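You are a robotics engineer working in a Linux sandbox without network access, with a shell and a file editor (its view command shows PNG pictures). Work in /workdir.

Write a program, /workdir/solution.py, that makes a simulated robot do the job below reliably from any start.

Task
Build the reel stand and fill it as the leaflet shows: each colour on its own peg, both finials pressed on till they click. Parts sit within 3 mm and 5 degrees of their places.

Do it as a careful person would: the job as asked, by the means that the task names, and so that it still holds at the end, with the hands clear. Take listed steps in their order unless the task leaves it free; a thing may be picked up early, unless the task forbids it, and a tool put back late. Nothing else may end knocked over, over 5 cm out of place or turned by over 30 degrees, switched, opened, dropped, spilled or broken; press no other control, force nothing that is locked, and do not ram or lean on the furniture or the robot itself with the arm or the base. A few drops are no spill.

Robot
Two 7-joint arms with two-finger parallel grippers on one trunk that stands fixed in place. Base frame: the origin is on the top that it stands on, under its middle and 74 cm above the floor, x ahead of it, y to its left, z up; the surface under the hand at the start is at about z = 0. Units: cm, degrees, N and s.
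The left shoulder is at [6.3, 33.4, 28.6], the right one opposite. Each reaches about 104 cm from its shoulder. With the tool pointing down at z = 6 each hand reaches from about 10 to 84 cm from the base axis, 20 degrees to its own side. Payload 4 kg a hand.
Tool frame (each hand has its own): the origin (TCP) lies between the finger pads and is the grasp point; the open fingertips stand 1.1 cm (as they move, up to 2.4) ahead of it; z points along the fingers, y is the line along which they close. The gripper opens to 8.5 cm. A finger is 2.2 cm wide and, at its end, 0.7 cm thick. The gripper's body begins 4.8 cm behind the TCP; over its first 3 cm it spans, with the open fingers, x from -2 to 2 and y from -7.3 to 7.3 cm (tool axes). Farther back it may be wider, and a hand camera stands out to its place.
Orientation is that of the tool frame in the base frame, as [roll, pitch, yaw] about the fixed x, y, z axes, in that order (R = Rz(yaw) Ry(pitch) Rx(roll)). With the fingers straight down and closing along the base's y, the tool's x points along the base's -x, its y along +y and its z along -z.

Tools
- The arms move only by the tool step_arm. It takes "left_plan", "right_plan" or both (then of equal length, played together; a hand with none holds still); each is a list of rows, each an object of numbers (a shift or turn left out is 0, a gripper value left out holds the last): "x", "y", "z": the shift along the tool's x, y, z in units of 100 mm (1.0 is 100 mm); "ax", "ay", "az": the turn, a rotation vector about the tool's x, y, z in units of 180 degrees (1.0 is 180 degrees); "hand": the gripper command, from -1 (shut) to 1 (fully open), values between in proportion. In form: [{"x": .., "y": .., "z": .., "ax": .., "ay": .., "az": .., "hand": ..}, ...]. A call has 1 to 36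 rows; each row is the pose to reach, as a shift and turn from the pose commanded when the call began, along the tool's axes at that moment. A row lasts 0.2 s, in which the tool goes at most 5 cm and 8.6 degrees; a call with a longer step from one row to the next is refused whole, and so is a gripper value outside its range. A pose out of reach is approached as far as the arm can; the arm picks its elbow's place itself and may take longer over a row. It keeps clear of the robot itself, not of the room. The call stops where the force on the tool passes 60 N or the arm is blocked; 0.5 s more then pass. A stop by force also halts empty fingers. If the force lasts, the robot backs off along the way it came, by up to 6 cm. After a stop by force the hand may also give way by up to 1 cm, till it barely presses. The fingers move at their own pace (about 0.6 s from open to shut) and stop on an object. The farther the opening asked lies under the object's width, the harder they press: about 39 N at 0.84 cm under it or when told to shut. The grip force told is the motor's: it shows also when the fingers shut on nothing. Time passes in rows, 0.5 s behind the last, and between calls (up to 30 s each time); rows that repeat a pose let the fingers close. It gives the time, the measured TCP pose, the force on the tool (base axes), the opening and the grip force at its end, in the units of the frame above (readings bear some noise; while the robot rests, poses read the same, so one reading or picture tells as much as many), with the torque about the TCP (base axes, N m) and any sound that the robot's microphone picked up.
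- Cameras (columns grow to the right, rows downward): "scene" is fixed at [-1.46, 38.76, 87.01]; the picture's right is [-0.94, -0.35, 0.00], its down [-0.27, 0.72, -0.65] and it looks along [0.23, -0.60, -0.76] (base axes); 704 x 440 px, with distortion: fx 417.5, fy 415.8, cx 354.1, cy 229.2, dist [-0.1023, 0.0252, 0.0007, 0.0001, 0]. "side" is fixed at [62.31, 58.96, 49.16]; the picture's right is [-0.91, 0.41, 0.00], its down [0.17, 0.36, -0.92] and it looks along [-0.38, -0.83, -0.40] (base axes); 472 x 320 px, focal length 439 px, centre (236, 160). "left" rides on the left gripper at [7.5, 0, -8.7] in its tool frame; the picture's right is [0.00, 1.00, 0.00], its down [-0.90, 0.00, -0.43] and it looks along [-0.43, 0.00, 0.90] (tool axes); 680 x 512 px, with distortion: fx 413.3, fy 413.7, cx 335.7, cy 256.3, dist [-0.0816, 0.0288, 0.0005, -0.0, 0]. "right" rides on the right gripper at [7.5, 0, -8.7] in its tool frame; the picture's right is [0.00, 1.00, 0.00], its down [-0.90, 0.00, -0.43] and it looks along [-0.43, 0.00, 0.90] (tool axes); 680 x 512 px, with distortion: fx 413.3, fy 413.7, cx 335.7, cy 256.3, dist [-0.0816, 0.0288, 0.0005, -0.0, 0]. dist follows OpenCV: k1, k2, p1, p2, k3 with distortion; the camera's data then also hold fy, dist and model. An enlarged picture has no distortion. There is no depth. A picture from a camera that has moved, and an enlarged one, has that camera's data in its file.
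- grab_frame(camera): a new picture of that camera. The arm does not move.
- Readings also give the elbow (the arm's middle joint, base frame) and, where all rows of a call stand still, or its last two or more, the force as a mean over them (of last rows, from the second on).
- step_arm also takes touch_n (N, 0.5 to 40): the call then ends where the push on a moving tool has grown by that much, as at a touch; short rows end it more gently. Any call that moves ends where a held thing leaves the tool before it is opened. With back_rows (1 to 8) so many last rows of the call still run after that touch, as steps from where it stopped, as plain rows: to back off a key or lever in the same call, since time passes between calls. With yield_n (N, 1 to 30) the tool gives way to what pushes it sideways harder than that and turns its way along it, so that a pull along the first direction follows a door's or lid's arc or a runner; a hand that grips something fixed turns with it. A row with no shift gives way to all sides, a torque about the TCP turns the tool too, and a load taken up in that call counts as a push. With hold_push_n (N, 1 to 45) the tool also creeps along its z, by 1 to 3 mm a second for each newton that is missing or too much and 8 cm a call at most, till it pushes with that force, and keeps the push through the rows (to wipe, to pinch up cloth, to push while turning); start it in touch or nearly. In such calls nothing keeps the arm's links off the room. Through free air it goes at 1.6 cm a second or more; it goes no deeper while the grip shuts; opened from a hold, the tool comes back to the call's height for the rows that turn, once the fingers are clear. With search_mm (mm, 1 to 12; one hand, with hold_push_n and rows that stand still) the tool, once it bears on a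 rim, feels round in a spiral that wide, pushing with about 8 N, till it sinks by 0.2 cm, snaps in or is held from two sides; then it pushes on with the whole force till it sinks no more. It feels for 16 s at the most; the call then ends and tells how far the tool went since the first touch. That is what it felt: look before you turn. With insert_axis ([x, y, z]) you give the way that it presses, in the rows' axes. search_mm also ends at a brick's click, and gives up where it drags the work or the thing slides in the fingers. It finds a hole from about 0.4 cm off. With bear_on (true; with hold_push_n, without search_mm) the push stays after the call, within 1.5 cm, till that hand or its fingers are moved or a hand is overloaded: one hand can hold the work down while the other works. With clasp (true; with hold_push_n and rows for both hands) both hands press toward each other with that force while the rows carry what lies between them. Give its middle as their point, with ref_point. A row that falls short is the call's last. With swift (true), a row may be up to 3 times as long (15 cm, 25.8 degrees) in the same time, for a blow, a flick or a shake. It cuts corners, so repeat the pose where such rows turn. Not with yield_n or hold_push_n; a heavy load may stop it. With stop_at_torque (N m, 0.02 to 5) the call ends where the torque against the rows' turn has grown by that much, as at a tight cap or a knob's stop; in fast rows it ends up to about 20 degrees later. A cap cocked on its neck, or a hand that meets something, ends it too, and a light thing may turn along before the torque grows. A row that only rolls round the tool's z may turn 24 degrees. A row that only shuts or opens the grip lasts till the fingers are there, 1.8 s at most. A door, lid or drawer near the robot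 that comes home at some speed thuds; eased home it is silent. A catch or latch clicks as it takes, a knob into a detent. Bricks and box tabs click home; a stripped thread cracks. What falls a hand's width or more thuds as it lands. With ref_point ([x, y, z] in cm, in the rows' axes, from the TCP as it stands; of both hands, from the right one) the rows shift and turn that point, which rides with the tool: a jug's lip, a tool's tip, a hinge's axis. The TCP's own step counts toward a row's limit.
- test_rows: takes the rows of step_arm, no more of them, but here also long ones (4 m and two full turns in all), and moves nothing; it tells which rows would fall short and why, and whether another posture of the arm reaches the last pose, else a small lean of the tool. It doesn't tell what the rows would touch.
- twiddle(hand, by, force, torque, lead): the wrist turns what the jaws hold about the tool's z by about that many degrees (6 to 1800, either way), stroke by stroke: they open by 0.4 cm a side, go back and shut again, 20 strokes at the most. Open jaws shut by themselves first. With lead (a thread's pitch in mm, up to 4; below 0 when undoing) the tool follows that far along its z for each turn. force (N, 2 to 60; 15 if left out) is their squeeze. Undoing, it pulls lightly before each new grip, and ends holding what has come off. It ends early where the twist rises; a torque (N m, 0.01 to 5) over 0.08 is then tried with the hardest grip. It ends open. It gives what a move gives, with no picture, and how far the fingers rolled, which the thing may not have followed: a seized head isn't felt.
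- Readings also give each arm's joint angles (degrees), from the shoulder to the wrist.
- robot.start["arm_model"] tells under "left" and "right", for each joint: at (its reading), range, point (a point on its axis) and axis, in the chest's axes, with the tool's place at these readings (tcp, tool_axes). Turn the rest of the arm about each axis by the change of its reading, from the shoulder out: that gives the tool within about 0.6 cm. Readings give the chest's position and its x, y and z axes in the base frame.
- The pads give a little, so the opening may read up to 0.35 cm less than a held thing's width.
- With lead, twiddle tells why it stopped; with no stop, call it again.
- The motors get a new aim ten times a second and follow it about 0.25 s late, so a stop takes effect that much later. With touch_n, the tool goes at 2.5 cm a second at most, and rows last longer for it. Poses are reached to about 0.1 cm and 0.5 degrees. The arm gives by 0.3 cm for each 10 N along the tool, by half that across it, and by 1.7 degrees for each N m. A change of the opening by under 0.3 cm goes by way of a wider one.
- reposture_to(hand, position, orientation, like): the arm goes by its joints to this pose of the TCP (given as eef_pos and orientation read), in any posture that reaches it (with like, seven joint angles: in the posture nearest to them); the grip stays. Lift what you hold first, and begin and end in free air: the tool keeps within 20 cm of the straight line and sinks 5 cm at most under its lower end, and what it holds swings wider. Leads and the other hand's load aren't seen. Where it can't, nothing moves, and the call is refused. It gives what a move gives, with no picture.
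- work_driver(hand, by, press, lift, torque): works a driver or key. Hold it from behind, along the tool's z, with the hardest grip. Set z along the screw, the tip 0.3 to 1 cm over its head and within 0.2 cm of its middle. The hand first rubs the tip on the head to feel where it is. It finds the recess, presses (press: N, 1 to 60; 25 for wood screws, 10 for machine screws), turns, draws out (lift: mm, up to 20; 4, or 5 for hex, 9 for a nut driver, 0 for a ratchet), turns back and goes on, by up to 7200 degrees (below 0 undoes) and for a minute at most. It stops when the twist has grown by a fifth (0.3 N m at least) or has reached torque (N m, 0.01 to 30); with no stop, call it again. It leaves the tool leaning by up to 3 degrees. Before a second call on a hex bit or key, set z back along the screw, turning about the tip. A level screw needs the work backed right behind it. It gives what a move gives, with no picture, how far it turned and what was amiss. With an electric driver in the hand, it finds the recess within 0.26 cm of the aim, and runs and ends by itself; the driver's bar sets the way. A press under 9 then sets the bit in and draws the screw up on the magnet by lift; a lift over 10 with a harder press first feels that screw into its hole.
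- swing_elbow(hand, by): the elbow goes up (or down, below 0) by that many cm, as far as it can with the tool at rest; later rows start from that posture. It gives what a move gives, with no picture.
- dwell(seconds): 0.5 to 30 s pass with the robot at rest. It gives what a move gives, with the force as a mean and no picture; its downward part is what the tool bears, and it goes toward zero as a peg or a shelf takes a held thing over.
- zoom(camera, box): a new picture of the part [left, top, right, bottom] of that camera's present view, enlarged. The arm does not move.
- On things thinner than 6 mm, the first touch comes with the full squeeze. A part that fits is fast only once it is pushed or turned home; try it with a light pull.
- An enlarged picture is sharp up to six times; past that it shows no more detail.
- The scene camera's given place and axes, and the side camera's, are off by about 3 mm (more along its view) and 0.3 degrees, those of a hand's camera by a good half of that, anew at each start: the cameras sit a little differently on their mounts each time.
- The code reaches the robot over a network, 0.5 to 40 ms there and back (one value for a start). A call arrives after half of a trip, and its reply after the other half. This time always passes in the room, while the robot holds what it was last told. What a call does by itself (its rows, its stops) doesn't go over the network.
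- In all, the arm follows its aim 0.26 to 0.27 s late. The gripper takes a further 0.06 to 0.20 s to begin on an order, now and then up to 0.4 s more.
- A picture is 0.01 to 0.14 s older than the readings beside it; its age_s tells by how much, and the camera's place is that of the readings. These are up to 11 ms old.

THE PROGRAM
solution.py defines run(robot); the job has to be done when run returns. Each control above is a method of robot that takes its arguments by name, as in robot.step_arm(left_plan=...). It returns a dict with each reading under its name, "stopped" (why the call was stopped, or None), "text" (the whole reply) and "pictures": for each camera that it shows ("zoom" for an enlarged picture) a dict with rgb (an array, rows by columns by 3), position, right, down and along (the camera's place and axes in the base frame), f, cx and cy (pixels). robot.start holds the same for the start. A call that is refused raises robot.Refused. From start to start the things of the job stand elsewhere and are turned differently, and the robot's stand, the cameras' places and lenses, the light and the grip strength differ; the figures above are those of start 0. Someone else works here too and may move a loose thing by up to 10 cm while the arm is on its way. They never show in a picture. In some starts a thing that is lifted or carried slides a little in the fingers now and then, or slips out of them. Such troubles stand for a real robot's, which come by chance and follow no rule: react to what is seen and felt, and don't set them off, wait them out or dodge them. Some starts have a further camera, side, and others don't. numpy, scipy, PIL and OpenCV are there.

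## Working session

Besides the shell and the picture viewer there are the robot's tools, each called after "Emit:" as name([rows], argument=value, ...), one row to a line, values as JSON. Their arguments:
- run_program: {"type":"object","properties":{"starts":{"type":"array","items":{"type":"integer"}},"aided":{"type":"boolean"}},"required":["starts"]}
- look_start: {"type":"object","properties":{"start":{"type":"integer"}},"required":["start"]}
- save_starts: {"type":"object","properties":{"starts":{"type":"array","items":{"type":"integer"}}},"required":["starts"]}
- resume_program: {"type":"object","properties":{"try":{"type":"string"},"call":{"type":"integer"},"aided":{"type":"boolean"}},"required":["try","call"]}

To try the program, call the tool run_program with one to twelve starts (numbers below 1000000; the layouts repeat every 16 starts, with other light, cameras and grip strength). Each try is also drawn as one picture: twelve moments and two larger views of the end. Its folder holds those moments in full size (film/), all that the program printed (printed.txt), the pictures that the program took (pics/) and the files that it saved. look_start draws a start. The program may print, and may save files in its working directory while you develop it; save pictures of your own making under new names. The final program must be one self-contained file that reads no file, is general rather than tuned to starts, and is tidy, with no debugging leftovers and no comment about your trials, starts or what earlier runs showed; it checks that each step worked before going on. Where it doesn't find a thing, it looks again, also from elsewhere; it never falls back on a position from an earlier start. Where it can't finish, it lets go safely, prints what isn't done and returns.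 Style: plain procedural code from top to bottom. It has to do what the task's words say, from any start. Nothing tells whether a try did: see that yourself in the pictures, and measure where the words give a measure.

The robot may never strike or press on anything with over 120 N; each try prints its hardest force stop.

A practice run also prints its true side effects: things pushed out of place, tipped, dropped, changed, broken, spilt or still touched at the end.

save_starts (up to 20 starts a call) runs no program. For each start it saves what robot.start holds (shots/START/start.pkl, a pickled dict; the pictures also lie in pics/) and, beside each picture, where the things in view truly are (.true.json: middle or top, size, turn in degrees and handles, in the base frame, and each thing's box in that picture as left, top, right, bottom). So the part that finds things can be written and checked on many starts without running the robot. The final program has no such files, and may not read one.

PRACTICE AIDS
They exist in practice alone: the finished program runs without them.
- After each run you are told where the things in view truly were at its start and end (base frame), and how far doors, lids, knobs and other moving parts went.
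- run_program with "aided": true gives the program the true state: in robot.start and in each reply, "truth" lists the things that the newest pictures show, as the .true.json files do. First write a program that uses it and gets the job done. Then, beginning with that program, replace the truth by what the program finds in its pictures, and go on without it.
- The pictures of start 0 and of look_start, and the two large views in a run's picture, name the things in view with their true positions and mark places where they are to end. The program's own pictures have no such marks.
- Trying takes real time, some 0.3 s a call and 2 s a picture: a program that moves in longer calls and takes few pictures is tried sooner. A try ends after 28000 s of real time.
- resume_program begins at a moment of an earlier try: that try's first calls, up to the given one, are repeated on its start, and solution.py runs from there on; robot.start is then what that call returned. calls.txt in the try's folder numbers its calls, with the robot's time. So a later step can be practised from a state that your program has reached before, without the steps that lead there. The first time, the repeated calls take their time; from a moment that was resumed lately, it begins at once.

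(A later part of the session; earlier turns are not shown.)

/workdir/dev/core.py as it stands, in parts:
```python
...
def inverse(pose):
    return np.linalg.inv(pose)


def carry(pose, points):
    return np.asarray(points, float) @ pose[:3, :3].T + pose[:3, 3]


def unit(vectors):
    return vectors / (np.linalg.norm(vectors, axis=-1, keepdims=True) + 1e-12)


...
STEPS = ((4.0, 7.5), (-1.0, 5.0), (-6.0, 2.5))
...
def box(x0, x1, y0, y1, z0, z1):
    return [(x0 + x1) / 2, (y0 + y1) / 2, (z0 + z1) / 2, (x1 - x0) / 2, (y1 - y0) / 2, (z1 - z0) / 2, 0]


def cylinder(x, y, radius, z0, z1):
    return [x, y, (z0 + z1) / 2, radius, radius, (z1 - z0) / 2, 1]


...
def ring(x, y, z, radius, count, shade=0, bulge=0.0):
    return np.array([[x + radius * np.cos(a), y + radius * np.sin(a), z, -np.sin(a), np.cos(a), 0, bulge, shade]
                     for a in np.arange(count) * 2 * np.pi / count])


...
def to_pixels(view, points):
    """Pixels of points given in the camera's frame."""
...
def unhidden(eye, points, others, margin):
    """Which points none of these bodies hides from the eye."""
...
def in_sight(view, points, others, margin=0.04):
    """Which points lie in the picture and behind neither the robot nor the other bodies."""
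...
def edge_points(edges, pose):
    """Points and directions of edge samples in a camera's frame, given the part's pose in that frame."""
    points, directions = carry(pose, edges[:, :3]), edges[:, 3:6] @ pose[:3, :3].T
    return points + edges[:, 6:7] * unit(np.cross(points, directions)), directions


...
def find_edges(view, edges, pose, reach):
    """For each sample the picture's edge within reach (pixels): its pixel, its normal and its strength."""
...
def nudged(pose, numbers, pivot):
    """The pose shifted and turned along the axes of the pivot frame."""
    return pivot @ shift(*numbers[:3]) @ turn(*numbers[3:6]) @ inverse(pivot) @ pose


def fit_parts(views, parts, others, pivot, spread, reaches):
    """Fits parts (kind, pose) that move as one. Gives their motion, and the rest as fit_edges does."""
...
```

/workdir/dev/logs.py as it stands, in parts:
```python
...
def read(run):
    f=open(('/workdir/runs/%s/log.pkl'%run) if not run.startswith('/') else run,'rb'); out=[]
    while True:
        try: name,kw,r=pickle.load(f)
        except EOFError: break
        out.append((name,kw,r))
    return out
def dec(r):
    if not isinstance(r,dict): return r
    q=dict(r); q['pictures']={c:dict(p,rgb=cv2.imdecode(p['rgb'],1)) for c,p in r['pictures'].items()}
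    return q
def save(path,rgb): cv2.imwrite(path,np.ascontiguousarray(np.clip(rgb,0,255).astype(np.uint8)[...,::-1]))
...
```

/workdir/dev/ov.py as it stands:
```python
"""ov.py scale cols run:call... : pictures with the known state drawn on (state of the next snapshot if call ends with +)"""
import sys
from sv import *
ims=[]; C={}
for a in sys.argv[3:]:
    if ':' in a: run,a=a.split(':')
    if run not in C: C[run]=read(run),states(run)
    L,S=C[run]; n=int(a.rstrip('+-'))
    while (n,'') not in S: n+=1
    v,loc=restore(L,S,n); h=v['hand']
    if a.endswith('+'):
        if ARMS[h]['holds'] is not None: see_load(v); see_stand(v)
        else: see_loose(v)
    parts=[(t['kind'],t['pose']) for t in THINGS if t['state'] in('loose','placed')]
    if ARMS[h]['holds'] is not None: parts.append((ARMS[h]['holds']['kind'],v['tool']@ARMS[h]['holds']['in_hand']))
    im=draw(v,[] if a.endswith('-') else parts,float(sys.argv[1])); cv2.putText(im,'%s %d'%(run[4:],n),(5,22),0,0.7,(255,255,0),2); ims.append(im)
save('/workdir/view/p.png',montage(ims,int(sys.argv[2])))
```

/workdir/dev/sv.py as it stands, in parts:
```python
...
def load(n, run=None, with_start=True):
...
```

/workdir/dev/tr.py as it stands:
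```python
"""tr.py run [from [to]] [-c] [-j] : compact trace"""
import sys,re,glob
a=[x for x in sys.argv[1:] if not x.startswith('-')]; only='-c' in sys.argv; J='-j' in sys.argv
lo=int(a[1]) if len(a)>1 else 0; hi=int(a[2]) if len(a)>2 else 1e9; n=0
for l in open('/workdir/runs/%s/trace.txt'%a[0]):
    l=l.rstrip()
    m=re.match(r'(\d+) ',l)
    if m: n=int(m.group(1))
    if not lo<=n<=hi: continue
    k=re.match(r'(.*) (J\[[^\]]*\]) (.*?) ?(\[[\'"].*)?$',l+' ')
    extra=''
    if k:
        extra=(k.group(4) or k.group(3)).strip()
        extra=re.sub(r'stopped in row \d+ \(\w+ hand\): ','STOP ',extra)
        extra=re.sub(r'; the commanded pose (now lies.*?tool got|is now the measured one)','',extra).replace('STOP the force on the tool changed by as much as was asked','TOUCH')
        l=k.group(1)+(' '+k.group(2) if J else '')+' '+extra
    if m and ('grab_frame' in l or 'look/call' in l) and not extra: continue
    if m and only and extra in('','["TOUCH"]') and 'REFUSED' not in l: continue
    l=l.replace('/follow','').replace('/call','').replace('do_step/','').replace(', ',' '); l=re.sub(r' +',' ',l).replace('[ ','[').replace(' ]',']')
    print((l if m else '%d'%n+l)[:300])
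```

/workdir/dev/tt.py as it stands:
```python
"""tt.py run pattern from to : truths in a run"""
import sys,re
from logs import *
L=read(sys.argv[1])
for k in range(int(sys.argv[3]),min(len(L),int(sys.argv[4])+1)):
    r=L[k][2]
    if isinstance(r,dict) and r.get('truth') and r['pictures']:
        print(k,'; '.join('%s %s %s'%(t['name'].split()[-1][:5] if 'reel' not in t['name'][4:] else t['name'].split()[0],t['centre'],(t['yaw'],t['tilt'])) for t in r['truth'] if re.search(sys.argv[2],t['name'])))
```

```bash
cd /workdir/dev && cat collect.py t17.py logs.py; ls -la /tmp/close.pkl; cat ../shots/0/pics/000_scene.true.json 2>/dev/null | head -c 1500; ls ../shots/0 ../shots/0/pics
```

```text
"""collects close views of standing parts -> /tmp/close.pkl"""
from sv import *
import sys
out=[]
for run in sys.argv[1:]:
    L,S=read(run),states(run)
    for (n,tag) in S:
        if tag: continue
        v,loc=restore(L,S,n)
        if 'step' not in loc or 'plan' not in loc or ARMS[v['hand']]['holds'] is not None or v['camera'][2,3]>36: continue
        if loc['step']['kind'] not in('cheek','rail','bar'): continue
        for t in THINGS:
            if t['kind']==loc['step']['kind'] and t['state'] in('loose','placed') and np.linalg.norm((t['pose']-v['tool'])[:2,3])<12:
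                out.append((run,n,v,t['kind'],t['pose'],bodies([t])))
pickle.dump(out,open('/tmp/close.pkl','wb')); print(len(out))
from sv import *
D=pickle.load(open('/tmp/close.pkl','rb'))
def groups(kind):
    G={}
    if kind=='cheek':
        for i,(y,z) in enumerate(STEPS+((7.5,13.5),)):
            h=2.5 if i<3 else 1; top=z+1.7 if i<3 else 16.8
            G['front%d'%i]=line((-.7,y-h,z),(.7,y-h,z),.15); G['back%d'%i]=line((.7,y+h,z),(-.7,y+h,z),.15)
            G['side%d'%i]=np.vstack([line((.9,y-h,z),(.9,y+h,z)),line((-.9,y+h,z),(-.9,y-h,z))])
            G['foot%d'%i]=ring(0,y,z,.3,16); G['tip%d'%i]=ring(0,y,top-.2,.1,16,0,.2)
    if kind=='rail':
        G['ends']=np.vstack([line((12,-1.6,1.2),(12,1.6,1.2)),line((-12,1.6,1.2),(-12,-1.6,1.2))]); G['sides']=np.vstack([line((-12,-1.8,1.2),(12,-1.8,1.2)),line((12,1.8,1.2),(-12,1.8,1.2))])
        G['foot']=np.vstack([ring(x,0,1.2,.275,16) for x in PEGS_X]); G['tip']=np.vstack([ring(x,0,4.2,.075,16,0,.2) for x in PEGS_X]); G['hole']=np.vstack([ring(x,0,1.2,.38,12,-1) for x in(-10.5,10.5)])
    return G
ims=[]
for kind in('cheek','rail'):
    R={}
    for run,n,v,k,p,oth in D:
        if k!=kind: continue
        m,d,sh,c=fit_parts([v],[(k,p)],oth,p,(.3,.3,.05,0,0,2),(.4,.2,.1,.05)); p=m@p
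        if sh<.6: continue
        SOLIDS['g']=SOLIDS[k]
        for name,g in groups(k).items():
            EDGES['g']=g; e=shown_edges(v,'g',p,oth); P=inverse(v['camera'])@p
            if len(e):
                a,nn,s=find_edges(v,e,P,5.0); pt=edge_points(e,P)[0]; ok=s>.8
                if name[:3] in('foo','tip'):
                    ax=unit(to_pixels(v,pt+.1*P[:3,2])-to_pixels(v,pt)); ok&=np.abs((ax*nn).sum(1))>.8
                R.setdefault(name,[]).extend((((a-to_pixels(v,pt))*nn).sum(1)*np.linalg.norm(pt,axis=1)/413)[ok])
        if (k=='cheek' and run[-2:] in('t7','t4') and p[2,3]>.5 and len(ims)<3) or (k=='rail' and len(ims)<5 and p[2,3]>1):
            im=draw(v,[(k,p)],2.5); im=(255*(im/255.)**.7).astype(np.uint8); ims.append(im[:1150,680:1000])
    for name,r in R.items(): print(kind,name,len(r),np.percentile(r,[25,50,75]) if r else '')
save('/workdir/view/p.png',montage(ims,5))
"""helpers to read practice logs"""
import pickle, cv2, numpy as np, glob
def read(run):
    f=open(('/workdir/runs/%s/log.pkl'%run) if not run.startswith('/') else run,'rb'); out=[]
    while True:
        try: name,kw,r=pickle.load(f)
        except EOFError: break
        out.append((name,kw,r))
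    return out
def dec(r):
    if not isinstance(r,dict): return r
    q=dict(r); q['pictures']={c:dict(p,rgb=cv2.imdecode(p['rgb'],1)) for c,p in r['pictures'].items()}
    return q
def save(path,rgb): cv2.imwrite(path,np.ascontiguousarray(np.clip(rgb,0,255).astype(np.uint8)[...,::-1]))
def montage(ims,cols,scale=1.0):
    h=max(i.shape[0] for i in ims); w=max(i.shape[1] for i in ims)
    rows=(len(ims)+cols-1)//cols
    M=np.zeros((rows*h,cols*w,3),np.uint8)
    for k,i in enumerate(ims): M[k//cols*h:k//cols*h+i.shape[0],k%cols*w:k%cols*w+i.shape[1]]=i
    return cv2.resize(M,None,fx=scale,fy=scale,interpolation=cv2.INTER_AREA) if scale!=1 else M
def survey_run(n): return ('008_start%d' if n<12 else '009_start%d')%n
-rw-r--r-- 1 agent agent 72440135 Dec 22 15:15 /tmp/close.pkl
{"time_s": 0.0, "things": [{"name": "reel stand base", "centre": [26.8, -25.7, 0.9], "size": [25.0, 19.4, 1.8], "yaw": 168.0, "tilt": 0, "foot_top_z": [0.0, 1.8], "box": [277, 194, 395, 285]}, {"name": "stepped cheek", "centre": [30.9, -41.3, 8.4], "size": [1.8, 17.0, 16.8], "yaw": -94.0, "tilt": 0, "foot_top_z": [0.0, 16.8], "box": [314, 142, 372, 206]}, {"name": "stepped cheek", "centre": [23.5, -50.5, 8.4], "size": [1.8, 17.0, 16.8], "yaw": -87.0, "tilt": 0, "foot_top_z": [0.0, 16.8], "box": [350, 131, 406, 189]}, {"name": "peg rail", "centre": [38.9, -7.5, 2.2], "size": [24.0, 3.6, 4.4], "yaw": 1.0, "tilt": 0, "foot_top_z": [0.0, 4.4], "box": [219, 256, 312, 298]}, {"name": "peg rail", "centre": [29.5, -0.3, 2.2], "size": [24.0, 3.6, 4.4], "yaw": -5.0, "tilt": 0, "foot_top_z": [0.0, 4.4], "box": [240, 286, 335, 340]}, {"name": "peg rail", "centre": [32.9, 13.0, 2.2], "size": [24.0, 3.6, 4.4], "yaw": -163.0, "tilt": 0, "foot_top_z": [0.0, 4.4], "box": [271, 351, 301, 370]}, {"name": "white thread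 reel", "centre": [6.1, -56.4, 2.2], "size": [2.9, 2.8, 4.4], "yaw": 30.0, "tilt": 0, "foot_top_z": [0.0, 4.4]}, {"name": "grey thread reel", "centre": [44.0, -50.8, 2.2], "size": [2.9, 2.8, 4.4], "yaw": 35.0, "tilt": 0, "foot_top_z": [0.0, 4.4], "box": [310, 152, 315, 168]}, {"name": "brown thread reel", "centre": [36.3, -65.6, 2.2], "size": [2.9, 2.8, 4.4], "yaw": -59.0, "tilt": 0, "foot_top_z": [0.0, 4.4], "box": [351, 130, 360, 144]}, {"name": "black thread reel", "centre": [36../shots/0:
pics
start.pkl

../shots/0/pics:
000_left.json
000_left.png
000_left.true.json
000_right.json
000_right.png
000_right.true.json
000_scene.json
000_scene.png
000_scene.true.json
000_side.json
000_side.png
000_side.true.json
```

```bash
cd /workdir/dev && python3 st.py 013_start7 013_start4 | cut -c1-330
```

```text
== 013_start7
 o o o o o o o o o
65 left ch r8: o
77 left ch r4: o
91 left ch r4: L0.76/3 L0.78/1 (0.28 0.62) L0.83/2 (0.06 0.94) (0.30 0.66) L0.76/3 (-0.24 0.23) S0.10/0.76/321
145 right ch r5: (0.41 0.44) (0.35 0.47) (0.21 0.47) (0.20 0.47) (0.32 0.44) (0.22 0.42) (0.06 0.44) (0.32 0.38) S0.53/0.85/288
236 bottom ra r0: (0.30 2.48) (0.83 0.84) (0.14 0.91) (0.31 2.50) st0.54/150@300 (0.19 2.42) st0.50/149@314 L0.80/1 (0.25 2.50)
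331 bottom ra r0: (1.54 1.67) (0.11 0.17) S0.08/0.87/281
373 middle ra r5: (0.02 0.07) S0.02/0.90/238
399 top ra l2:
418 top ra l2:
422 top ra l2: (-0.02 0.09) S0.02/0.87/255
450 red re r2: (-0.09 -0.02) S0.19/0.77/135
481 orange re r5: (-0.10 -0.03) S0.21/0.77/137
507 yellow re r1: L0.67/11 L0.70/8 L0.68/10 (-0.16 -0.09) S0.23/0.80/96
533 green re r1: (-0.11 -0.05) S0.17/0.86/112
559 teal re r5: (-0.10 -0.02) st0.59/1477@587 S0.21/0.83/137
587 blue re r1: L0.70/8 st0.55/1177@603 L0.69/10 st0.55/1058@607 L0.67/12 (-0.21 -0.15) st0.58/1580@616 S0.29/0.92/96
616 purple re r2: L0.77/1 st0.46/1235@631
641 purple re r2: st0.46/1234@654
664 purple re r2: st0.47/1242@677
687 purple re r2: L0.82/2 st0.46/1233@700
710 purple re r2: L0.76/2 st0.47/1234@723
733 purple re r2: L0.81/2 st0.48/1234@746
756 purple re r2: L0.77/2 st0.45/1226@769
779 purple re r2: L0.77/1 st0.46/1236@792
== 013_start4
 o o o o o o o o o
50 left ch r5: (0.08 0.10) S0.22/0.85/290
79 right ch r22: o
93 right ch r22: (-0.10 0.61) (0.25 0.75) (-0.06 0.48) (-0.31 -0.01) S0.37/0.95/146
186 bottom ra r0: SLIP@196 o o o o
227 bottom ra r0: (0.06 0.20) S0.27/0.84/276 o o o o
288 middle ra l3: (-0.00 0.06) S0.20/0.82/253 o o o o
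```

```bash
cd /workdir/dev && python3 tr.py 013_start7 145 240 | cut -c1-200 | head -90; python3 ov.py 1.4 2 013_start7:160+ 165+ 013_start4:106+ 64+
```

```text
145 # stand [0.02 0.07 -0.01] -0.20 [0. 0.01 0.01 0.02] 0.76 427
145 # seated left cheek [-0.02 0.01 -0.01] [-0.11 -0.62 0.] 0.10 [0.01 0.19 0.] 0.76 321
145 # STEP right cheek right ('right' 5) [30.13 -52.05] None
146 t279 travel r p[32.16 -52.17 21.37] F[0.3 -0.3 -0.4] w4.19 g0 
147 t280 travel/settle r p[32.42 -52.16 21.21] F[0.3 -0.4 -0.4] w4.19 g0 
148 t281 travel/settle r p[32.43 -52.15 21.23] F[0.3 0.3 -0.7] w4.19 g0 
150 # doubtful reel [26.41 -67.84] 0.74 147
150 # doubtful reel [48.31 -50.6] 0.59 116
150 # doubtful reel [38.42 -64.7] 0.67 150
150 # doubtful reel [42.52 -71.22] 0.67 150
150 # doubtful reel [39.96 -77.77] 0.57 87
150 # doubtful reel [45.45 -79.78] 0.57 130
150 # found reel [26.42 -67.92 0.] 0.46
150 # found reel [42.57 -71.33 0.] 0.43
150 # found reel [38.45 -64.78 0.] 0.42
150 # found reel [48.47 -50.71 0.] 0.35
150 # found reel [45.52 -79.93 0.] 0.34
150 # found reel [40. -77.92 0.] 0.29
151 t284 take r p[32.59 -52.16 21.22] F[-0.7 0.6 -0.6] w4.19 g0 
152 t290 glide r p[32.57 -52.2 8.0] F[0.2 0.1 -1.0] w4.19 g0 
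153 t290 take/settle r p[32.46 -52.2 7.73] F[-0.7 -0.3 -0.8] w4.19 g0 
154 t292 set_opening r p[32.47 -52.2 7.86] F[-1.9 -0.8 0.1] w1.82 g40 
155 t294 glide r p[32.44 -52.17 12.91] F[0.1 0.1 -1.9] w1.82 g40 
156 t300 travel r p[25.13 -23.29 17.87] F[-0.1 -0.4 -1.3] w1.82 g40 
157 t302 travel/settle r p[25.0 -23.25 17.89] F[0.0 -0.8 -1.1] w1.82 g40 
158 t303 travel/settle r p[25.02 -23.26 17.85] F[-0.1 -0.4 -0.7] w1.82 g40 
159 t304 travel/settle r p[25.02 -23.27 17.85] F[0.1 -0.5 -1.0] w1.82 g40 
161 # load [-0.27 -0.06 0.06] [0.16 -1.86 -0.07] [0.01 0.01 0.17] 0.82 171 0
161 # stand [0.06 -0.09 0.07] 0.10 [0.01 0.02 0.02 0.06] 1.00 72
161 # carrier [0. -0.] 0.02 0.98 62
162 t308 glide r p[25.07 -23.44 10.87] F[-0.2 0.1 -1.4] w1.82 g40 
163 t309 insert/settle r p[25.08 -23.45 10.39] F[0.3 0.9 -1.1] w1.82 g40 
165 # load [0.02 -0. -0.03] [-0. 0.16 -0.] [0.01 0.01 0.17] 0.86 170 0
165 # stand [-0.01 0.02 0.] -0.01 [0.01 0.02 0.02 0.07] 0.93 53
165 # carrier [-0. -0.] -0.00 0.93 53
166 t311 lower_home/settle r p[25.05 -23.43 10.02] F[-1.2 0.5 -1.9] w1.82 g40 
167 t312 lower_home/settle r p[25.06 -23.41 9.49] F[-0.1 0.6 -1.1] w1.82 g40 
168 t312 lower_home/settle r p[24.7 -23.34 9.44] F[-0.5 0.1 -1.5] w1.82 g40 
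169 t313 lower_home/settle r p[24.99 -23.41 9.33] F[0.3 -0.4 0.7] w1.82 g40 
170 t314 glide r p[25.04 -23.4 9.28] F[-1.0 0.0 -1.3] w1.82 g40 ["TOUCH"]
172 # load [0.01 -0.01 -0.01] [0.03 0.13 -0.04] [0.01 0.01 0.16] 0.85 170 0
172 # left 0.41 0.44 False
173 t318 glide r p[25.06 -23.38 17.85] F[0.4 0.3 -1.5] w1.82 g40 
174 t320 travel r p[25.02 -23.41 17.79] F[0.3 -0.9 -1.3] w1.82 g40 
175 t321 travel/settle r p[25.02 -23.39 17.82] F[0.4 0.9 -0.9] w1.82 g40 
177 # load [-0.02 -0.01 0.01] [0.1 -0.13 0.02] [0.01 0.01 0.17] 0.86 171 0
177 # stand [-0. -0.03 -0.02] 0.09 [0.01 0.02 0.02 0.06] 1.00 76
177 # carrier [0. -0.] 0.01 1.00 64
178 t324 glide r p[25.04 -23.55 10.76] F[-0.9 0.6 -1.3] w1.82 g40 
179 t325 insert/settle r p[25.04 -23.44 10.35] F[-0.2 1.7 -1.9] w1.82 g40 
181 # load [0.02 0. -0.01] [-0.05 0.19 -0.03] [0.01 0.01 0.17] 0.86 169 0
181 # stand [0.01 -0. -0.] -0.05 [0.01 0.02 0.02 0.07] 0.92 54
181 # carrier [0. -0.] 0.00 0.94 54
182 t327 lower_home/settle r p[24.98 -23.46 10.0] F[-0.3 -0.5 -0.4] w1.82 g40 
183 t328 lower_home/settle r p[25.02 -23.41 9.41] F[1.0 0.7 -1.8] w1.82 g40 
184 t328 lower_home/settle r p[24.73 -23.38 9.45] F[0.2 0.3 -1.1] w1.82 g40 
185 t329 lower_home/settle r p[25.01 -23.42 9.27] F[0.6 0.1 -1.1] w1.82 g40 
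186 t331 glide r p[24.95 -23.42 9.18] F[-0.7 0.2 -2.1] w1.82 g40 ["TOUCH"]
188 # load [0.04 0.01 -0.03] [-0.09 0.39 -0.03] [0.01 0.01 0.17] 0.88 170 0
188 # left 0.35 0.47 False
189 t333 glide r p[25.0 -23.42 9.13] F[-0.6 0.8 0.8] w1.82 g40 ["TOUCH"]
191 # load [0.02 -0. -0.02] [0.03 0.21 -0.01] [0.01 0.01 0.17] 0.88 170 0
191 # left 0.21 0.47 False
192 t336 glide r p[24.96 -23.42 9.11] F[-1.2 1.1 1.0] w1.82 g40 ["TOUCH"]
194 # load [0.01 -0. -0.01] [0.02 0.13 -0.01] [0.01 0.01 0.17] 0.88 169 0
194 # left 0.20 0.47 False
195 t340 glide r p[25.13 -23.45 17.87] F[0.2 -0.5 -1.0] w1.82 g40 
196 t341 travel r p[25.14 -23.5 17.79] F[0.9 -0.3 -0.6] w1.82 g40 
197 t342 travel/settle r p[25.06 -23.43 17.85] F[0.1 -0.1 -1.0] w1.82 g40 
199 # load [-0.04 -0.01 0.04] [0.11 -0.32 0.03] [0.01 0.01 0.16] 0.86 170 0
199 # stand [0.01 -0.01 0.01] 0.06 [0.01 0.02 0.02 0.06] 1.00 74
199 # carrier [0. 0.] -0.02 0.98 63
200 t345 glide r p[25.02 -23.56 10.78] F[0.3 -1.4 -1.9] w1.82 g40 
201 t346 insert/settle r p[25.05 -23.41 10.35] F[0.2 0.6 -1.6] w1.82 g40 
203 # load [0.03 0. -0.03] [-0.06 0.25 -0.02] [0.01 0.01 0.17] 0.87 169 0
203 # stand [-0.01 -0.01 0.] -0.03 [0.01 0.02 0.02 0.07] 0.94 53
203 # carrier [0. -0.] -0.01 0.93 53
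204 t348 lower_home/settle r p[25.02 -23.42 10.0] F[-0.2 0.3 -1.4] w1.82 g40 
205 t349 lower_home/settle r p[25.03 -23.42 9.39] F[-0.1 1.0 -1.4] w1.82 g40 
206 t350 lower_home/settle r p[24.74 -23.36 9.48] F[-0.1 -0.4 -0.9] w1.82 g40 
207 t351 lower_home/settle r p[25.07 -23.43 9.26] F[0.4 -0.4 0.3] w1.82 g40 
208 t352 glide r p[25.07 -23.42 9.21] F[-0.5 0.2 0.8] w1.82 g40 ["TOUCH"]
210 # load [0.02 0. -0.03] [-0.05 0.24 0.01] [0.01 0.01 0.16] 0.85 170 0
210 # left 0.32 0.44 False
211 t355 glide r p[25.02 -23.45 9.09] F[0.3 0.5 0.1] w1.82 g40 ["TOUCH"]
213 # load [0.02 0. -0.01] [0.01 0.27 -0.01] [0.01 0.01 0.17] 0.88 168 0
213 # left 0.22 0.42 False
214 t357 glide r p[24.99 -23.45 9.08] F[-0.5 1.0 1.4] w1.82 g40 ["TOUCH"]
216 # load [0.07 0.02 0.02] [-0.15 0.78 -0.08] [0.01 0.02 0.18] 0.84 167 0
216 # left 0.06 0.44 False
  # load [-0.27 -0.06  0.06] [ 0.16 -1.86 -0.07] [0.01 0.01 0.17] 0.82 171 0
  # stand [ 0.06 -0.09  0.07] 0.10 [0.01 0.02 0.02 0.06] 1.00 72
  # load [ 0.02 -0.   -0.03] [-0.    0.16 -0.  ] [0.01 0.01 0.17] 0.86 170 0
  # stand [-0.01  0.02  0.  ] -0.01 [0.01 0.06 0.06 0.07] 0.93 53
  # load [-0.37 -0.    0.51] [ 0.   -2.32 -0.09] [0.01 0.02 0.22] 0.94 172 0
  # stand [ 0.06 -0.08  0.11] 0.20 [0.02 0.01 0.03 0.06] 1.00 64
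  # load [-0.12  0.04  0.13] [-0.16 -0.82 -0.1 ] [0.01 0.01 0.17] 0.85 165 0
  # stand [-0.03  0.06 -0.07] -0.06 [0.01 0.02 0.02 0.07] 1.00 80
```

View /workdir/view/p.png

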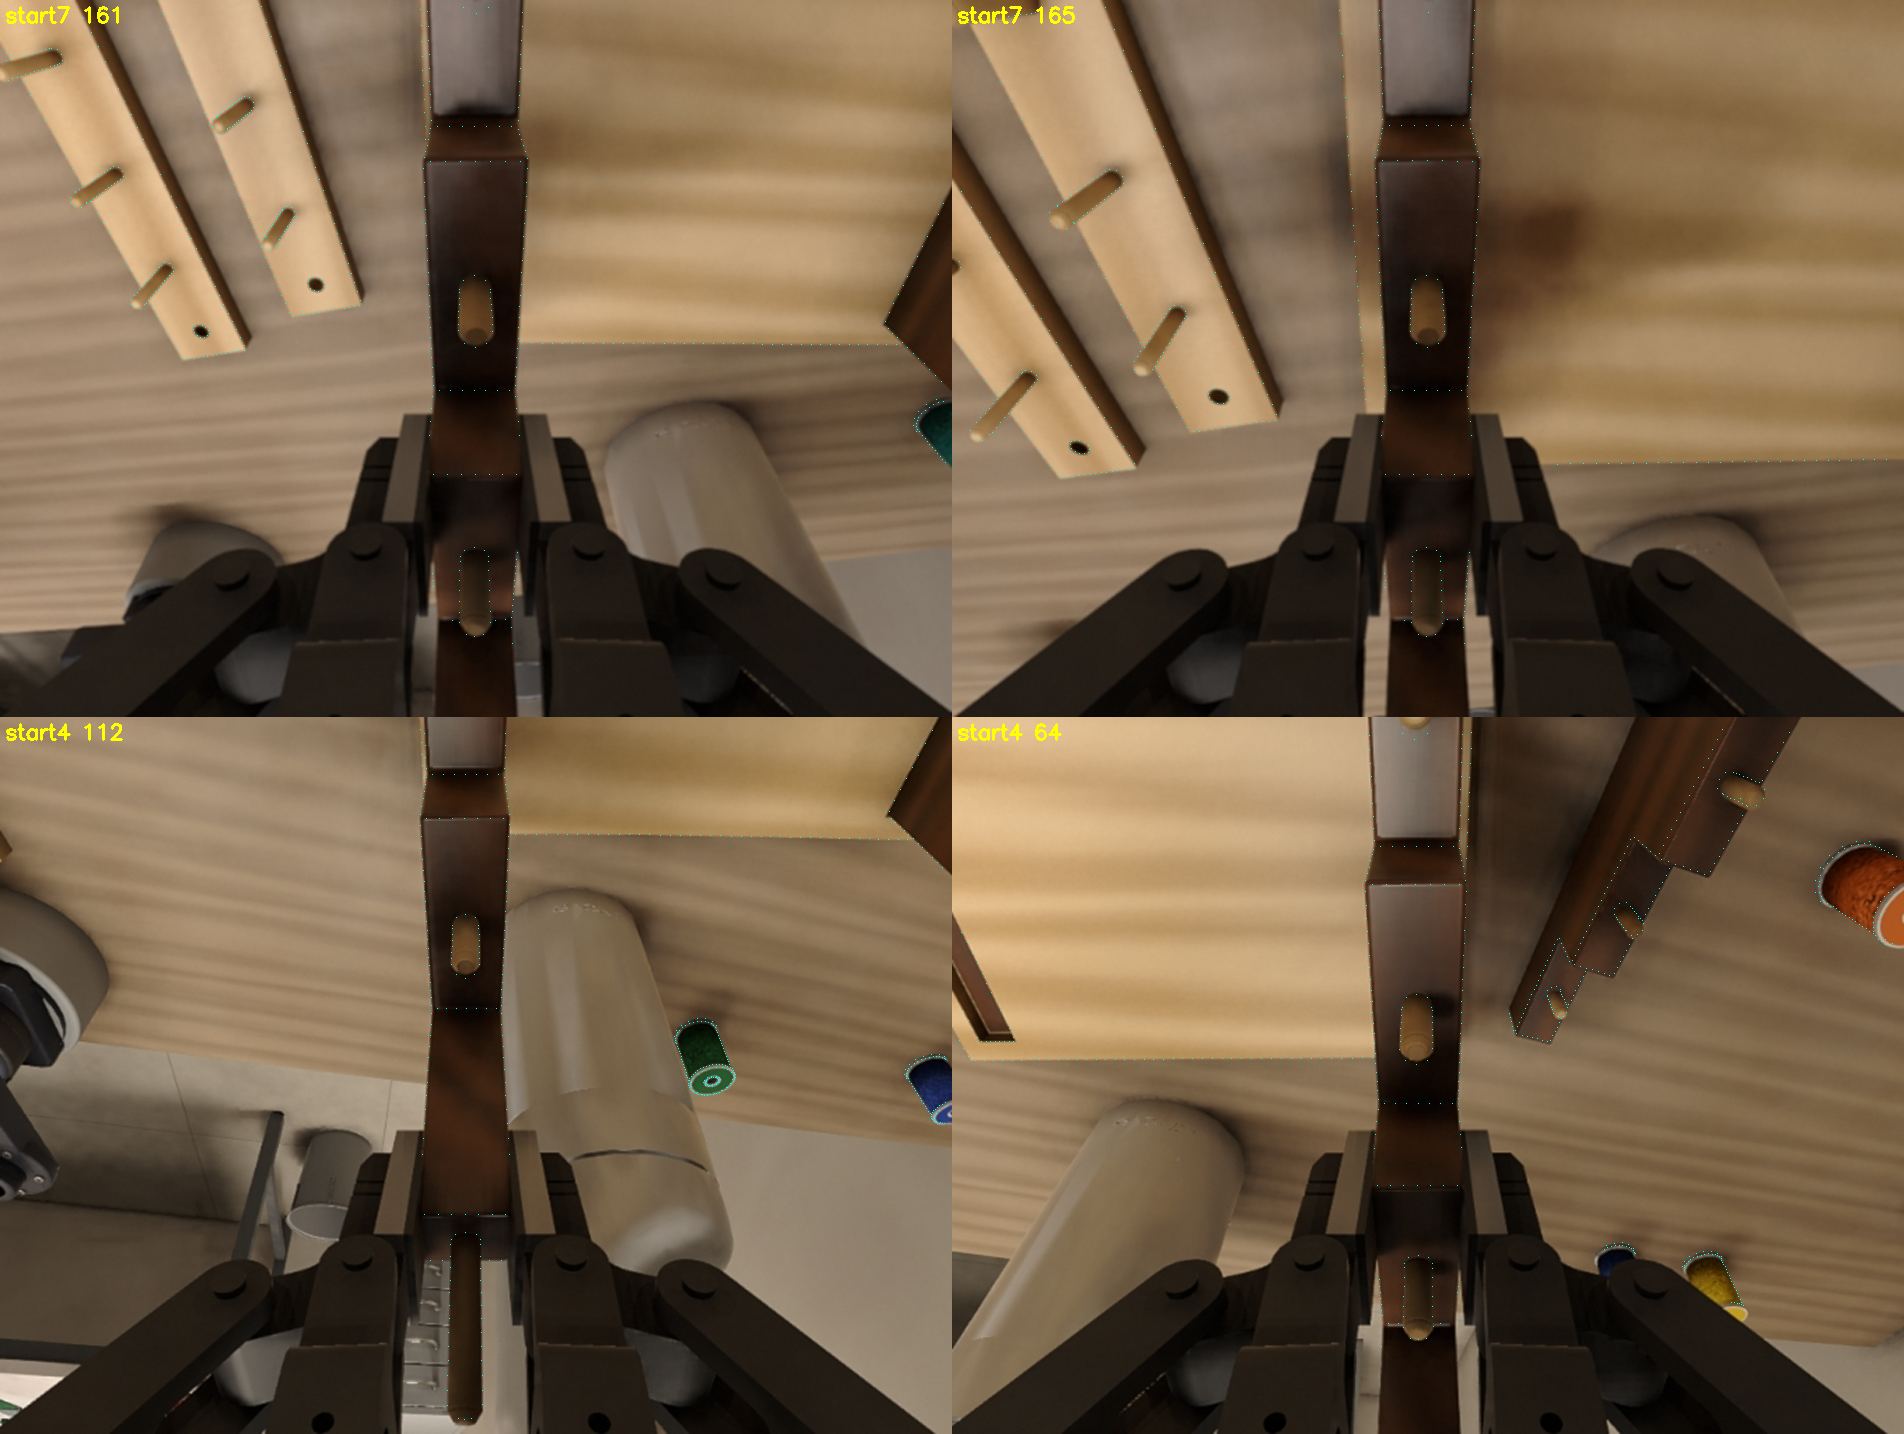

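```bash
cd /workdir/dev && python3 tt.py 013_start7 cheek 150 235 | cut -c1-200; python3 tt.py 013_start4 cheek 55 125 | cut -c1-200
```

```text
150 cheek [30.0, -52.0, 8.4] (-93.0, 0); cheek [23.8, -44.4, 9.4] (80.0, 0)
161 cheek [27.4, -23.7, 18.4] (81.0, 0); cheek [23.8, -44.4, 9.4] (80.0, 0)
165 cheek [27.5, -23.8, 11.0] (81.0, 2); cheek [23.8, -44.4, 9.4] (80.0, 0)
172 cheek [27.4, -23.8, 9.9] (81.0, 2); cheek [23.8, -44.4, 9.4] (80.0, 0)
177 cheek [27.4, -23.8, 18.5] (81.0, 2); cheek [23.8, -44.5, 9.4] (80.0, 0)
181 cheek [27.4, -23.8, 11.0] (81.0, 2); cheek [23.8, -44.5, 9.4] (80.0, 0)
188 cheek [27.3, -23.8, 9.9] (80.0, 2); cheek [23.8, -44.5, 9.4] (80.0, 0)
191 cheek [27.4, -23.8, 9.8] (80.0, 3); cheek [23.8, -44.5, 9.4] (80.0, 0)
194 cheek [27.3, -23.8, 9.8] (80.0, 3); cheek [23.8, -44.5, 9.4] (80.0, 0)
199 cheek [27.4, -23.8, 18.4] (81.0, 1); cheek [23.8, -44.5, 9.4] (80.0, 0)
203 cheek [27.4, -23.8, 11.0] (81.0, 2); cheek [23.8, -44.5, 9.4] (80.0, 0)
210 cheek [27.4, -23.8, 9.9] (80.0, 2); cheek [23.8, -44.5, 9.4] (80.0, 0)
213 cheek [27.3, -23.9, 9.8] (80.0, 3); cheek [23.8, -44.5, 9.4] (80.0, 0)
216 cheek [27.3, -23.8, 9.8] (80.0, 3); cheek [23.8, -44.5, 9.4] (80.0, 0)
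221 cheek [27.5, -23.9, 18.6] (81.0, 1); cheek [23.8, -44.5, 9.4] (80.0, 0)
225 cheek [27.5, -23.9, 11.0] (81.0, 2); cheek [23.8, -44.5, 9.4] (80.0, 0)
232 cheek [27.4, -23.8, 9.9] (81.0, 2); cheek [23.8, -44.5, 9.4] (80.0, 0)
64 cheek [28.3, -52.1, 8.4] (-95.0, 0); cheek [26.9, -44.5, 18.4] (101.0, 0)
68 cheek [28.3, -52.1, 8.4] (-95.0, 0); cheek [26.9, -44.5, 10.9] (101.0, 1)
75 cheek [28.3, -52.1, 8.4] (-95.0, 0); cheek [26.9, -44.4, 9.5] (101.0, 0)
79 cheek [28.3, -52.1, 8.4] (-95.0, 0); cheek [26.9, -44.4, 9.4] (101.0, 0)
83 cheek [28.3, -52.1, 8.4] (-95.0, 0); cheek [26.9, -44.4, 9.4] (101.0, 0)
93 cheek [29.9, -52.2, 8.4] (-96.0, 0); cheek [26.9, -44.4, 9.4] (101.0, 0)
98 cheek [29.9, -52.2, 8.4] (-96.0, 0); cheek [26.9, -44.4, 9.4] (101.0, 0)
112 cheek [22.7, -23.9, 18.0] (101.0, 3); cheek [26.9, -44.4, 9.4] (101.0, 0)
116 cheek [23.0, -23.8, 11.0] (101.0, 0); cheek [26.9, -44.4, 9.4] (101.0, 0)
123 cheek [23.0, -23.8, 9.8] (101.0, 3); cheek [26.9, -44.4, 9.4] (101.0, 0)
```

```bash
cd /workdir/dev && cat > t18.py <<'E'
from sv import *
ims=[]
for run,n,box_ in (('013_start7',161,(280,60,400,300)),('013_start4',64,(270,60,390,300)),('013_start4',64,(430,0,590,240)),('013_start4',112,(270,272,390,512))):
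    L=read(run); im=list(dec(L[n][2])['pictures'].values())[0]['rgb'][box_[1]:box_[3],box_[0]:box_[2]]
    im=cv2.resize(im,None,fx=3,fy=3,interpolation=cv2.INTER_CUBIC); ims.append((255*(im/255.)**.55).astype(np.uint8))
save('/workdir/view/p.png',np.hstack(ims))
E
python3 t18.py
```

```text
(no output)
```

View /workdir/view/p.png

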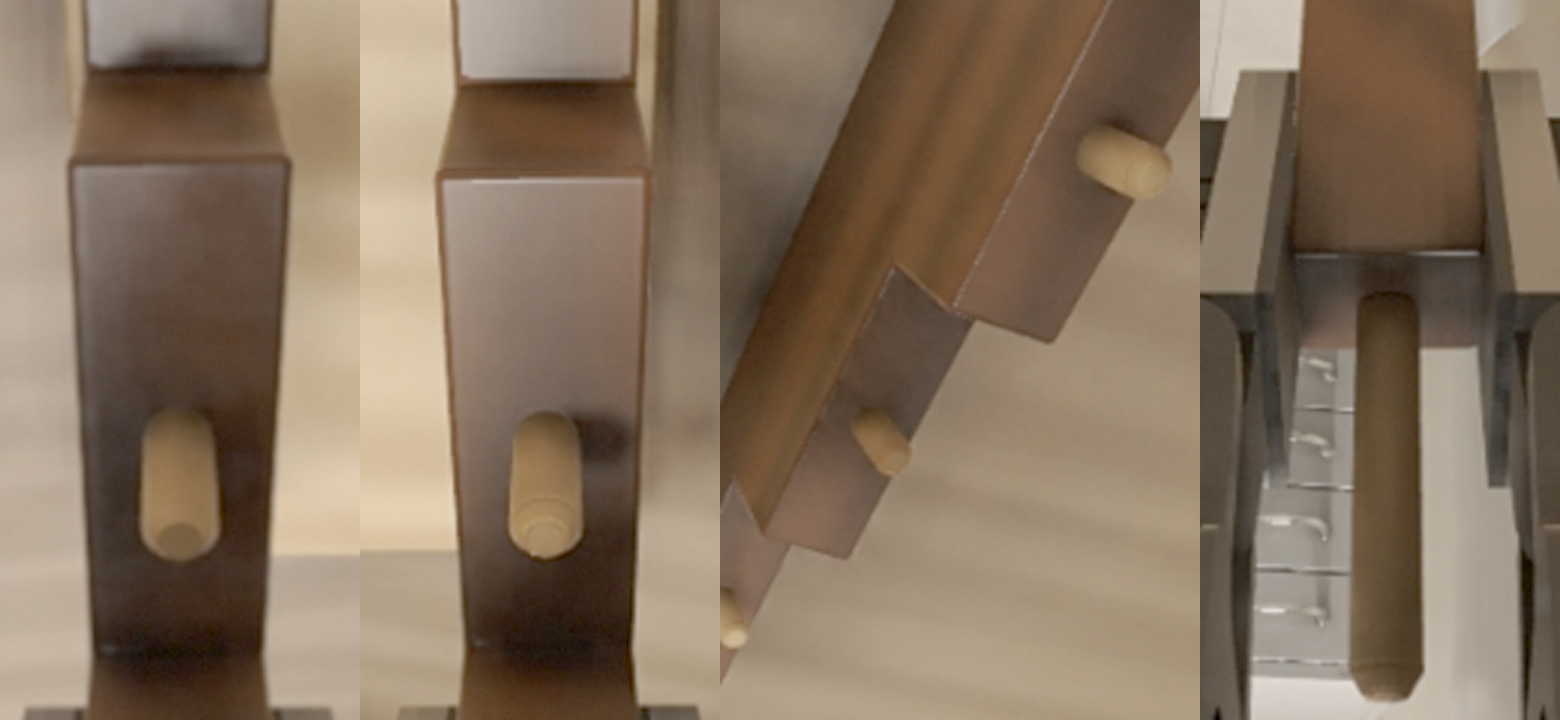

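```bash
cd /workdir/dev && cat > t19.py <<'E'
"""shape fit of the cheek"""
from sv import *
import core,sys
D=[d for d in pickle.load(open('/tmp/close.pkl','rb')) if d[3]=='cheek']
def L_(a,b,n,r=0):
    a,b=np.array(a,float),np.array(b,float); return np.array([[*a+(i+.5)/n*(b-a),*unit(b-a),r,0] for i in range(n)])
P=dict(y0=-8.5,y1=-3.5,y2=1.5,y3=6.5,y4=8.5,z0=2.5,z1=5,z2=7.5,z3=13.5,p0=-6,p1=-1,p2=4,p3=7.5,l=1.7,l3=3.3,r=.3,rt=.16,c=.25,w=.9,b=0.0,bi=0.0)
names=list(P); p0=np.array([P[k] for k in names],float)
def model(v):
    q=dict(zip(names,v)); G={}; w=q['w']
    for i in range(4):
        a,b,z,p=q['y%d'%i],q['y%d'%(i+1)],q['z%d'%i],q['p%d'%i]; top=z+q['l3' if i==3 else 'l']
        G['front%d'%i]=L_((-.7,a+q['b'],z-q['b']),(.7,a+q['b'],z-q['b']),8); G['back%d'%i]=L_((.7,b-q['bi'],z),(-.7,b-q['bi'],z),8) if i<3 else L_((.7,b-q['b'],z-q['b']),(-.7,b-q['b'],z-q['b']),8)
        G['side%d'%i]=np.vstack([L_((w,a,z-q['b']),(w,b,z-q['b']),10),L_((-w,b,z-q['b']),(-w,a,z-q['b']),10)])
        G['up%d'%i]=np.vstack([L_((s*w,a+q['b'],q['z%d'%(i-1)] if i else 1),(s*w,a+q['b'],z),8) for s in(-1,1)])
        G['foot%d'%i]=ring(0,p,z,q['r'],12); G['tip%d'%i]=ring(0,p,top,q['rt'],8); G['sh%d'%i]=ring(0,p,top-q['c'],q['r'],12)
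        G['rod%d'%i]=np.vstack([L_((0,p,z),(0,p,top-q['c']),6,s*q['r']) for s in(-1,1)])
    G['up4']=np.vstack([L_((s*w,q['y4']-q['b'],1),(s*w,q['y4']-q['b'],13.5),16) for s in(-1,1)])
    return np.vstack(list(G.values())),np.concatenate([[k]*len(g) for k,g in G.items()])
SOL=np.array([box(-0.85, 0.85, y - 2.4, 8.4, 0, z-.08) for y, z in STEPS]+[box(-.85,.85,6.6,8.4,0,13.4)]+[cylinder(0,y,.26,z,z+l-.3) for y,z,l in((4,7.5,1.7),(-1,5,1.7),(-6,2.5,1.7),(7.5,13.5,3.3))])
v=p0.copy(); poses=[]
for run,n,view,k,p,oth in D:
    m,d,sh,c=fit_parts([view],[(k,p)],oth,p,(.3,.3,.05,0,0,2),(.4,.2,.1,.05))
    if sh>.6 and not(run=='013_start7' and n>200): poses.append([view,m@p,oth,np.zeros(6)])
print(len(poses))
sp=np.array([1,1,.05,.1,.1,3])
for it,reach in enumerate((.2,.15,.12,.1,.08,.08)):
    E,lab=model(v); dE=[model(v+1e-3*np.eye(len(v))[i])[0] for i in range(len(v))]
    H=np.eye(len(v))/.3**2; g=(v-p0)/.3**2; blocks=[]; R={}
    for view,p,oth,x in poses:
        B=inverse(view['camera']); pose=nudged(p,x,p); pts=carry(view['camera'],edge_points(E,B@pose)[0])
        ok=in_sight(view,pts,oth)&unhidden(view['camera'][:3,3],pts,[(pose,SOL)],0)
        a,nn,s=find_edges(view,E[ok],B@pose,max(2,reach*413/20))
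        f=lambda E,x:((to_pixels(view,edge_points(E[ok],B@nudged(p,x,p))[0])-a)*nn).sum(1)
        r=f(E,x); w=np.clip((s-.3)/.8,0,1)/(1+(r/1.)**2)**1.5
        Js=np.stack([(f(e,x)-r)/1e-3 for e in dE],1); Jp=np.stack([(f(E,x+1e-3*np.eye(6)[i])-r)/1e-3 for i in range(6)],1)
        A=np.linalg.inv(Jp.T@(Jp*w[:,None])+np.diag(sp**-2.)); C=Js.T@(Jp*w[:,None]); gp=Jp.T@(w*r)+x/sp**2
        H+=Js.T@(Js*w[:,None])-C@A@C.T; g+=Js.T@(w*r)-C@A@gp; blocks.append((A,C,gp,x))
        for l,ri,si in zip(lab[ok],r,s): R.setdefault(l,[]).append((ri,si))
    dv=-np.linalg.solve(H,g); v+=dv
    for A,C,gp,x in blocks: x-=A@(gp+C.T@dv)
print(' '.join('%s=%.2f'%(k,a) for k,a in zip(names,v)))
for l,r in R.items():
    r=np.array(r); k=r[:,1]>.6; print(l,len(r),int(100*k.mean()),np.percentile(r[k,0],[25,50,75]) if k.any() else '',end=' | ')
print(); print(np.array([x for *_,x in poses]).mean(0),np.array([x for *_,x in poses]).std(0))
E
python3 t19.py
```

```text
38
y0=-8.59 y1=-3.58 y2=1.45 y3=6.49 y4=8.62 z0=2.57 z1=5.14 z2=7.64 z3=13.56 p0=-6.04 p1=-1.01 p2=4.03 p3=7.53 l=1.54 l3=3.29 r=0.30 rt=0.20 c=0.20 w=0.88 b=0.09 bi=-0.02
front1 248 99 [-0.44 -0.04  0.27] | back1 249 100 [-0.1   0.18  0.35] | side1 645 97 [-0.32 -0.04  0.29] | up1 470 96 [-0.24  0.19  0.53] | foot1 244 94 [-0.29  0.04  0.31] | tip1 264 93 [-0.35  0.01  0.59] | sh1 393 88 [-0.87 -0.12  0.42] | rod1 390 98 [-0.28 -0.06  0.26] | front2 256 100 [-0.07  0.13  0.36] | back2 264 96 [0.26 0.71 0.94] | side2 663 98 [-0.1   0.11  0.3 ] | up2 506 94 [-0.17  0.25  0.56] | foot2 250 91 [-0.44 -0.02  0.31] | tip2 273 96 [-0.21  0.11  0.66] | sh2 411 86 [-0.26  0.2   0.9 ] | rod2 414 95 [-0.34 -0.13  0.16] | front3 192 98 [-0.13  0.13  0.29] | back3 82 97 [-0.13  0.11  0.31] | side3 458 98 [-0.03  0.17  0.33] | up3 488 99 [-0.12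  0.1   0.34] | foot3 164 92 [-0.68 -0.1   0.16] | tip3 144 94 [-0.41 -0.03  0.52] | sh3 218 73 [-0.21  0.23  1.01] | rod3 235 95 [-0.22 -0.07  0.14] | up4 113 100 [-0.24 -0.13  0.3 ] | front0 176 100 [-0.25 -0.08  0.23] | back0 217 98 [-0.33 -0.04  0.11] | side0 510 98 [-0.53 -0.17  0.3 ] | up0 325 92 [-0.93 -0.12  0.62] | foot0 176 94 [-0.62 -0.12  0.28] | tip0 216 96 [-0.48 -0.02  0.35] | sh0 317 94 [-1.37 -0.36  0.18] | rod0 293 93 [-0.48  0.02  0.39] | 
[ 0.   -0.03  0.    0.01 -0.01  0.07] [0.02 0.03 0.03 0.04 0.03 0.18]
```

```bash
cd /workdir/dev && python3 - <<'E'
s=open('t19.py').read()
s=s.replace("z0=2.5,z1=5,z2=7.5,z3=13.5","z0=2.6,z1=5.1,z2=7.6,z3=13.6").replace("l=1.7,l3=3.3","l=1.6,l3=3.2").replace("bi=0.0)","bi=0.0,bz=0.0,sz=0.0,fz=0.0,wu=.9)")
s=s.replace("a+q['b'],z-q['b'])","a+q['b'],z-q['bz'])").replace("b-q['b'],z-q['b'])","b-q['b'],z-q['bz'])").replace(",z-q['b'])",",z-q['sz'])").replace("ring(0,p,z,q['r'],12)","ring(0,p,z+q['fz'],q['r'],12)").replace("s*w","s*q['wu']")
s=s.replace("H=np.eye(len(v))/.3**2; g=(v-p0)/.3**2","SP=np.array([1e-4 if k[0] in 'yzp' else .3 for k in names]); H=np.diag(SP**-2.); g=(v-p0)/SP**2")
s=s.replace("for l,r in R.items():","for l,r in [(l,r) for l,r in R.items() if l[:2] in('fr','ba','si')]:")
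open('t19.py','w').write(s)
E
python3 t19.py
```

```text
38Traceback (most recent call last):
  File "/workdir/dev/t19.py", line 38, in <module>
    H+=Js.T@(Js*q['wu'][:,None])-C@A@C.T; g+=Js.T@(w*r)-C@A@gp; blocks.append((A,C,gp,x))
                ^
NameError: name 'q' is not defined
```

```bash
cd /workdir/dev && sed -i "s/Js\*q\['wu'\]/Js*w/" t19.py && python3 t19.py
```

```text
38
y0=-8.50 y1=-3.50 y2=1.50 y3=6.50 y4=8.50 z0=2.60 z1=5.10 z2=7.60 z3=13.60 p0=-6.00 p1=-1.00 p2=4.00 p3=7.50 l=1.60 l3=3.26 r=0.30 rt=0.20 c=0.18 w=0.88 b=0.04 bi=0.00 bz=0.07 sz=0.01 fz=0.02 wu=0.87
side0 514 97 [-0.55 -0.15  0.24] | front1 248 100 [-0.42 -0.02  0.27] | back1 249 100 [-0.23  0.07  0.34] | side1 643 98 [-0.32 -0.06  0.26] | front2 256 99 [-0.42 -0.2   0.04] | back2 264 96 [0.3  0.76 1.01] | side2 668 98 [-0.15  0.05  0.26] | front3 192 98 [0.14 0.37 0.63] | back3 82 97 [-0.05  0.14  0.26] | side3 452 98 [-0.13  0.03  0.2 ] | front0 176 100 [-0.21 -0.1   0.28] | back0 217 98 [-0.89 -0.66 -0.41] | 
[-0.   -0.05  0.04 -0.    0.    0.04] [0.04 0.02 0.03 0.03 0.03 0.18]
```

```bash
cd /workdir/dev && sed -i "s/1e-4 if k\[0\] in 'yzp' else/1e-4 if k[0] in 'yzp' and k not in('z3','y3','p3') else/" t19.py && python3 t19.py; python3 tr.py 013_start13 | grep -A40 "STEP top bar" | grep -E "#|lower_home|TOUCH" | cut -c1-150 | head -20
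```

```text
38
y0=-8.50 y1=-3.50 y2=1.50 y3=6.55 y4=8.50 z0=2.60 z1=5.10 z2=7.60 z3=13.50 p0=-6.00 p1=-1.00 p2=4.00 p3=7.51 l=1.62 l3=3.35 r=0.30 rt=0.20 c=0.18 w=0.88 b=0.03 bi=0.01 bz=0.02 sz=-0.03 fz=0.08 wu=0.87
side0 514 97 [-0.59 -0.18  0.23] | front1 248 100 [-0.45 -0.11  0.22] | back1 249 100 [-0.03  0.22  0.46] | side1 643 98 [-0.34 -0.09  0.23] | front2 256 100 [-0.22 -0.1   0.19] | back2 264 96 [0.03 0.27 0.49] | side2 668 98 [-0.18  0.03  0.24] | front3 192 98 [0.23 0.44 0.66] | back3 84 97 [0.44 0.62 0.73] | side3 453 98 [-0.07  0.12  0.28] | front0 176 100 [-0.35 -0.22  0.1 ] | back0 217 98 [-0.86 -0.54 -0.27] | 
[-0.   -0.06  0.03  0.01 -0.    0.06] [0.04 0.03 0.03 0.03 0.03 0.18]
591 # STEP top bar right ('right' 0) [44.62 13.66] None
604 # load [-0.01 -0. 0.02] [0. -0.14 0.1] [0.02 0.08 0.9] 0.97 51 0
604 # stand [-0.02 0.04 0.04] -0.08 [0. 0. 0.01 0.02] 0.64 1714
604 # carrier [-0.04 -0.07] -0.11 0.84 49
608 # load [0.03 0. 0.04] [-0. 0.42 -0.02] [0.02 0.08 0.91] 0.92 51 0
608 # stand [-0.01 0.03 0.01] -0.05 [0. 0. 0.01 0.02] 0.55 1506
609 t965 lower_home/settle r p[24.99 -1.73 20.93] F[0.2 -0.1 -1.6] w1.78 g22 
610 t966 lower_home/settle r p[25.01 -1.71 20.63] F[-0.5 0.1 -0.7] w1.78 g22 
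611 t970 glide r p[25.05 -1.71 17.4] F[0.2 0.6 1.2] w1.78 g22 ["TOUCH"]
613 # load [-0.12 0.02 -0.05] [0. -2.02 -0.16] [0.01 0.06 0.72] 0.98 45 0
613 # left -0.43 0.28 False
617 # stand [-0.02 -0.06 0.05] 0.21 [0. 0. 0.01 0.01] 0.66 2002
617 # seated top bar [-0.09 0.01 -0.21] [0. 0.02 -0.] 0.22 [0.06 0. 0.3] 0.90 122
617 # STEP left finial right ('right' 0) [46.18 -3.67] None
630 # load [-0.01 -0.05 0.08] [-0.01 -0.02 -0.] [0.02 0.03 0.44] 1.00 56 0
630 # stand [0.03 0.02 -0.04] -0.08 [0. 0. 0.01 0.02] 0.59 1693
630 # carrier [-0.01 0.06] -0.15 0.69 146
```

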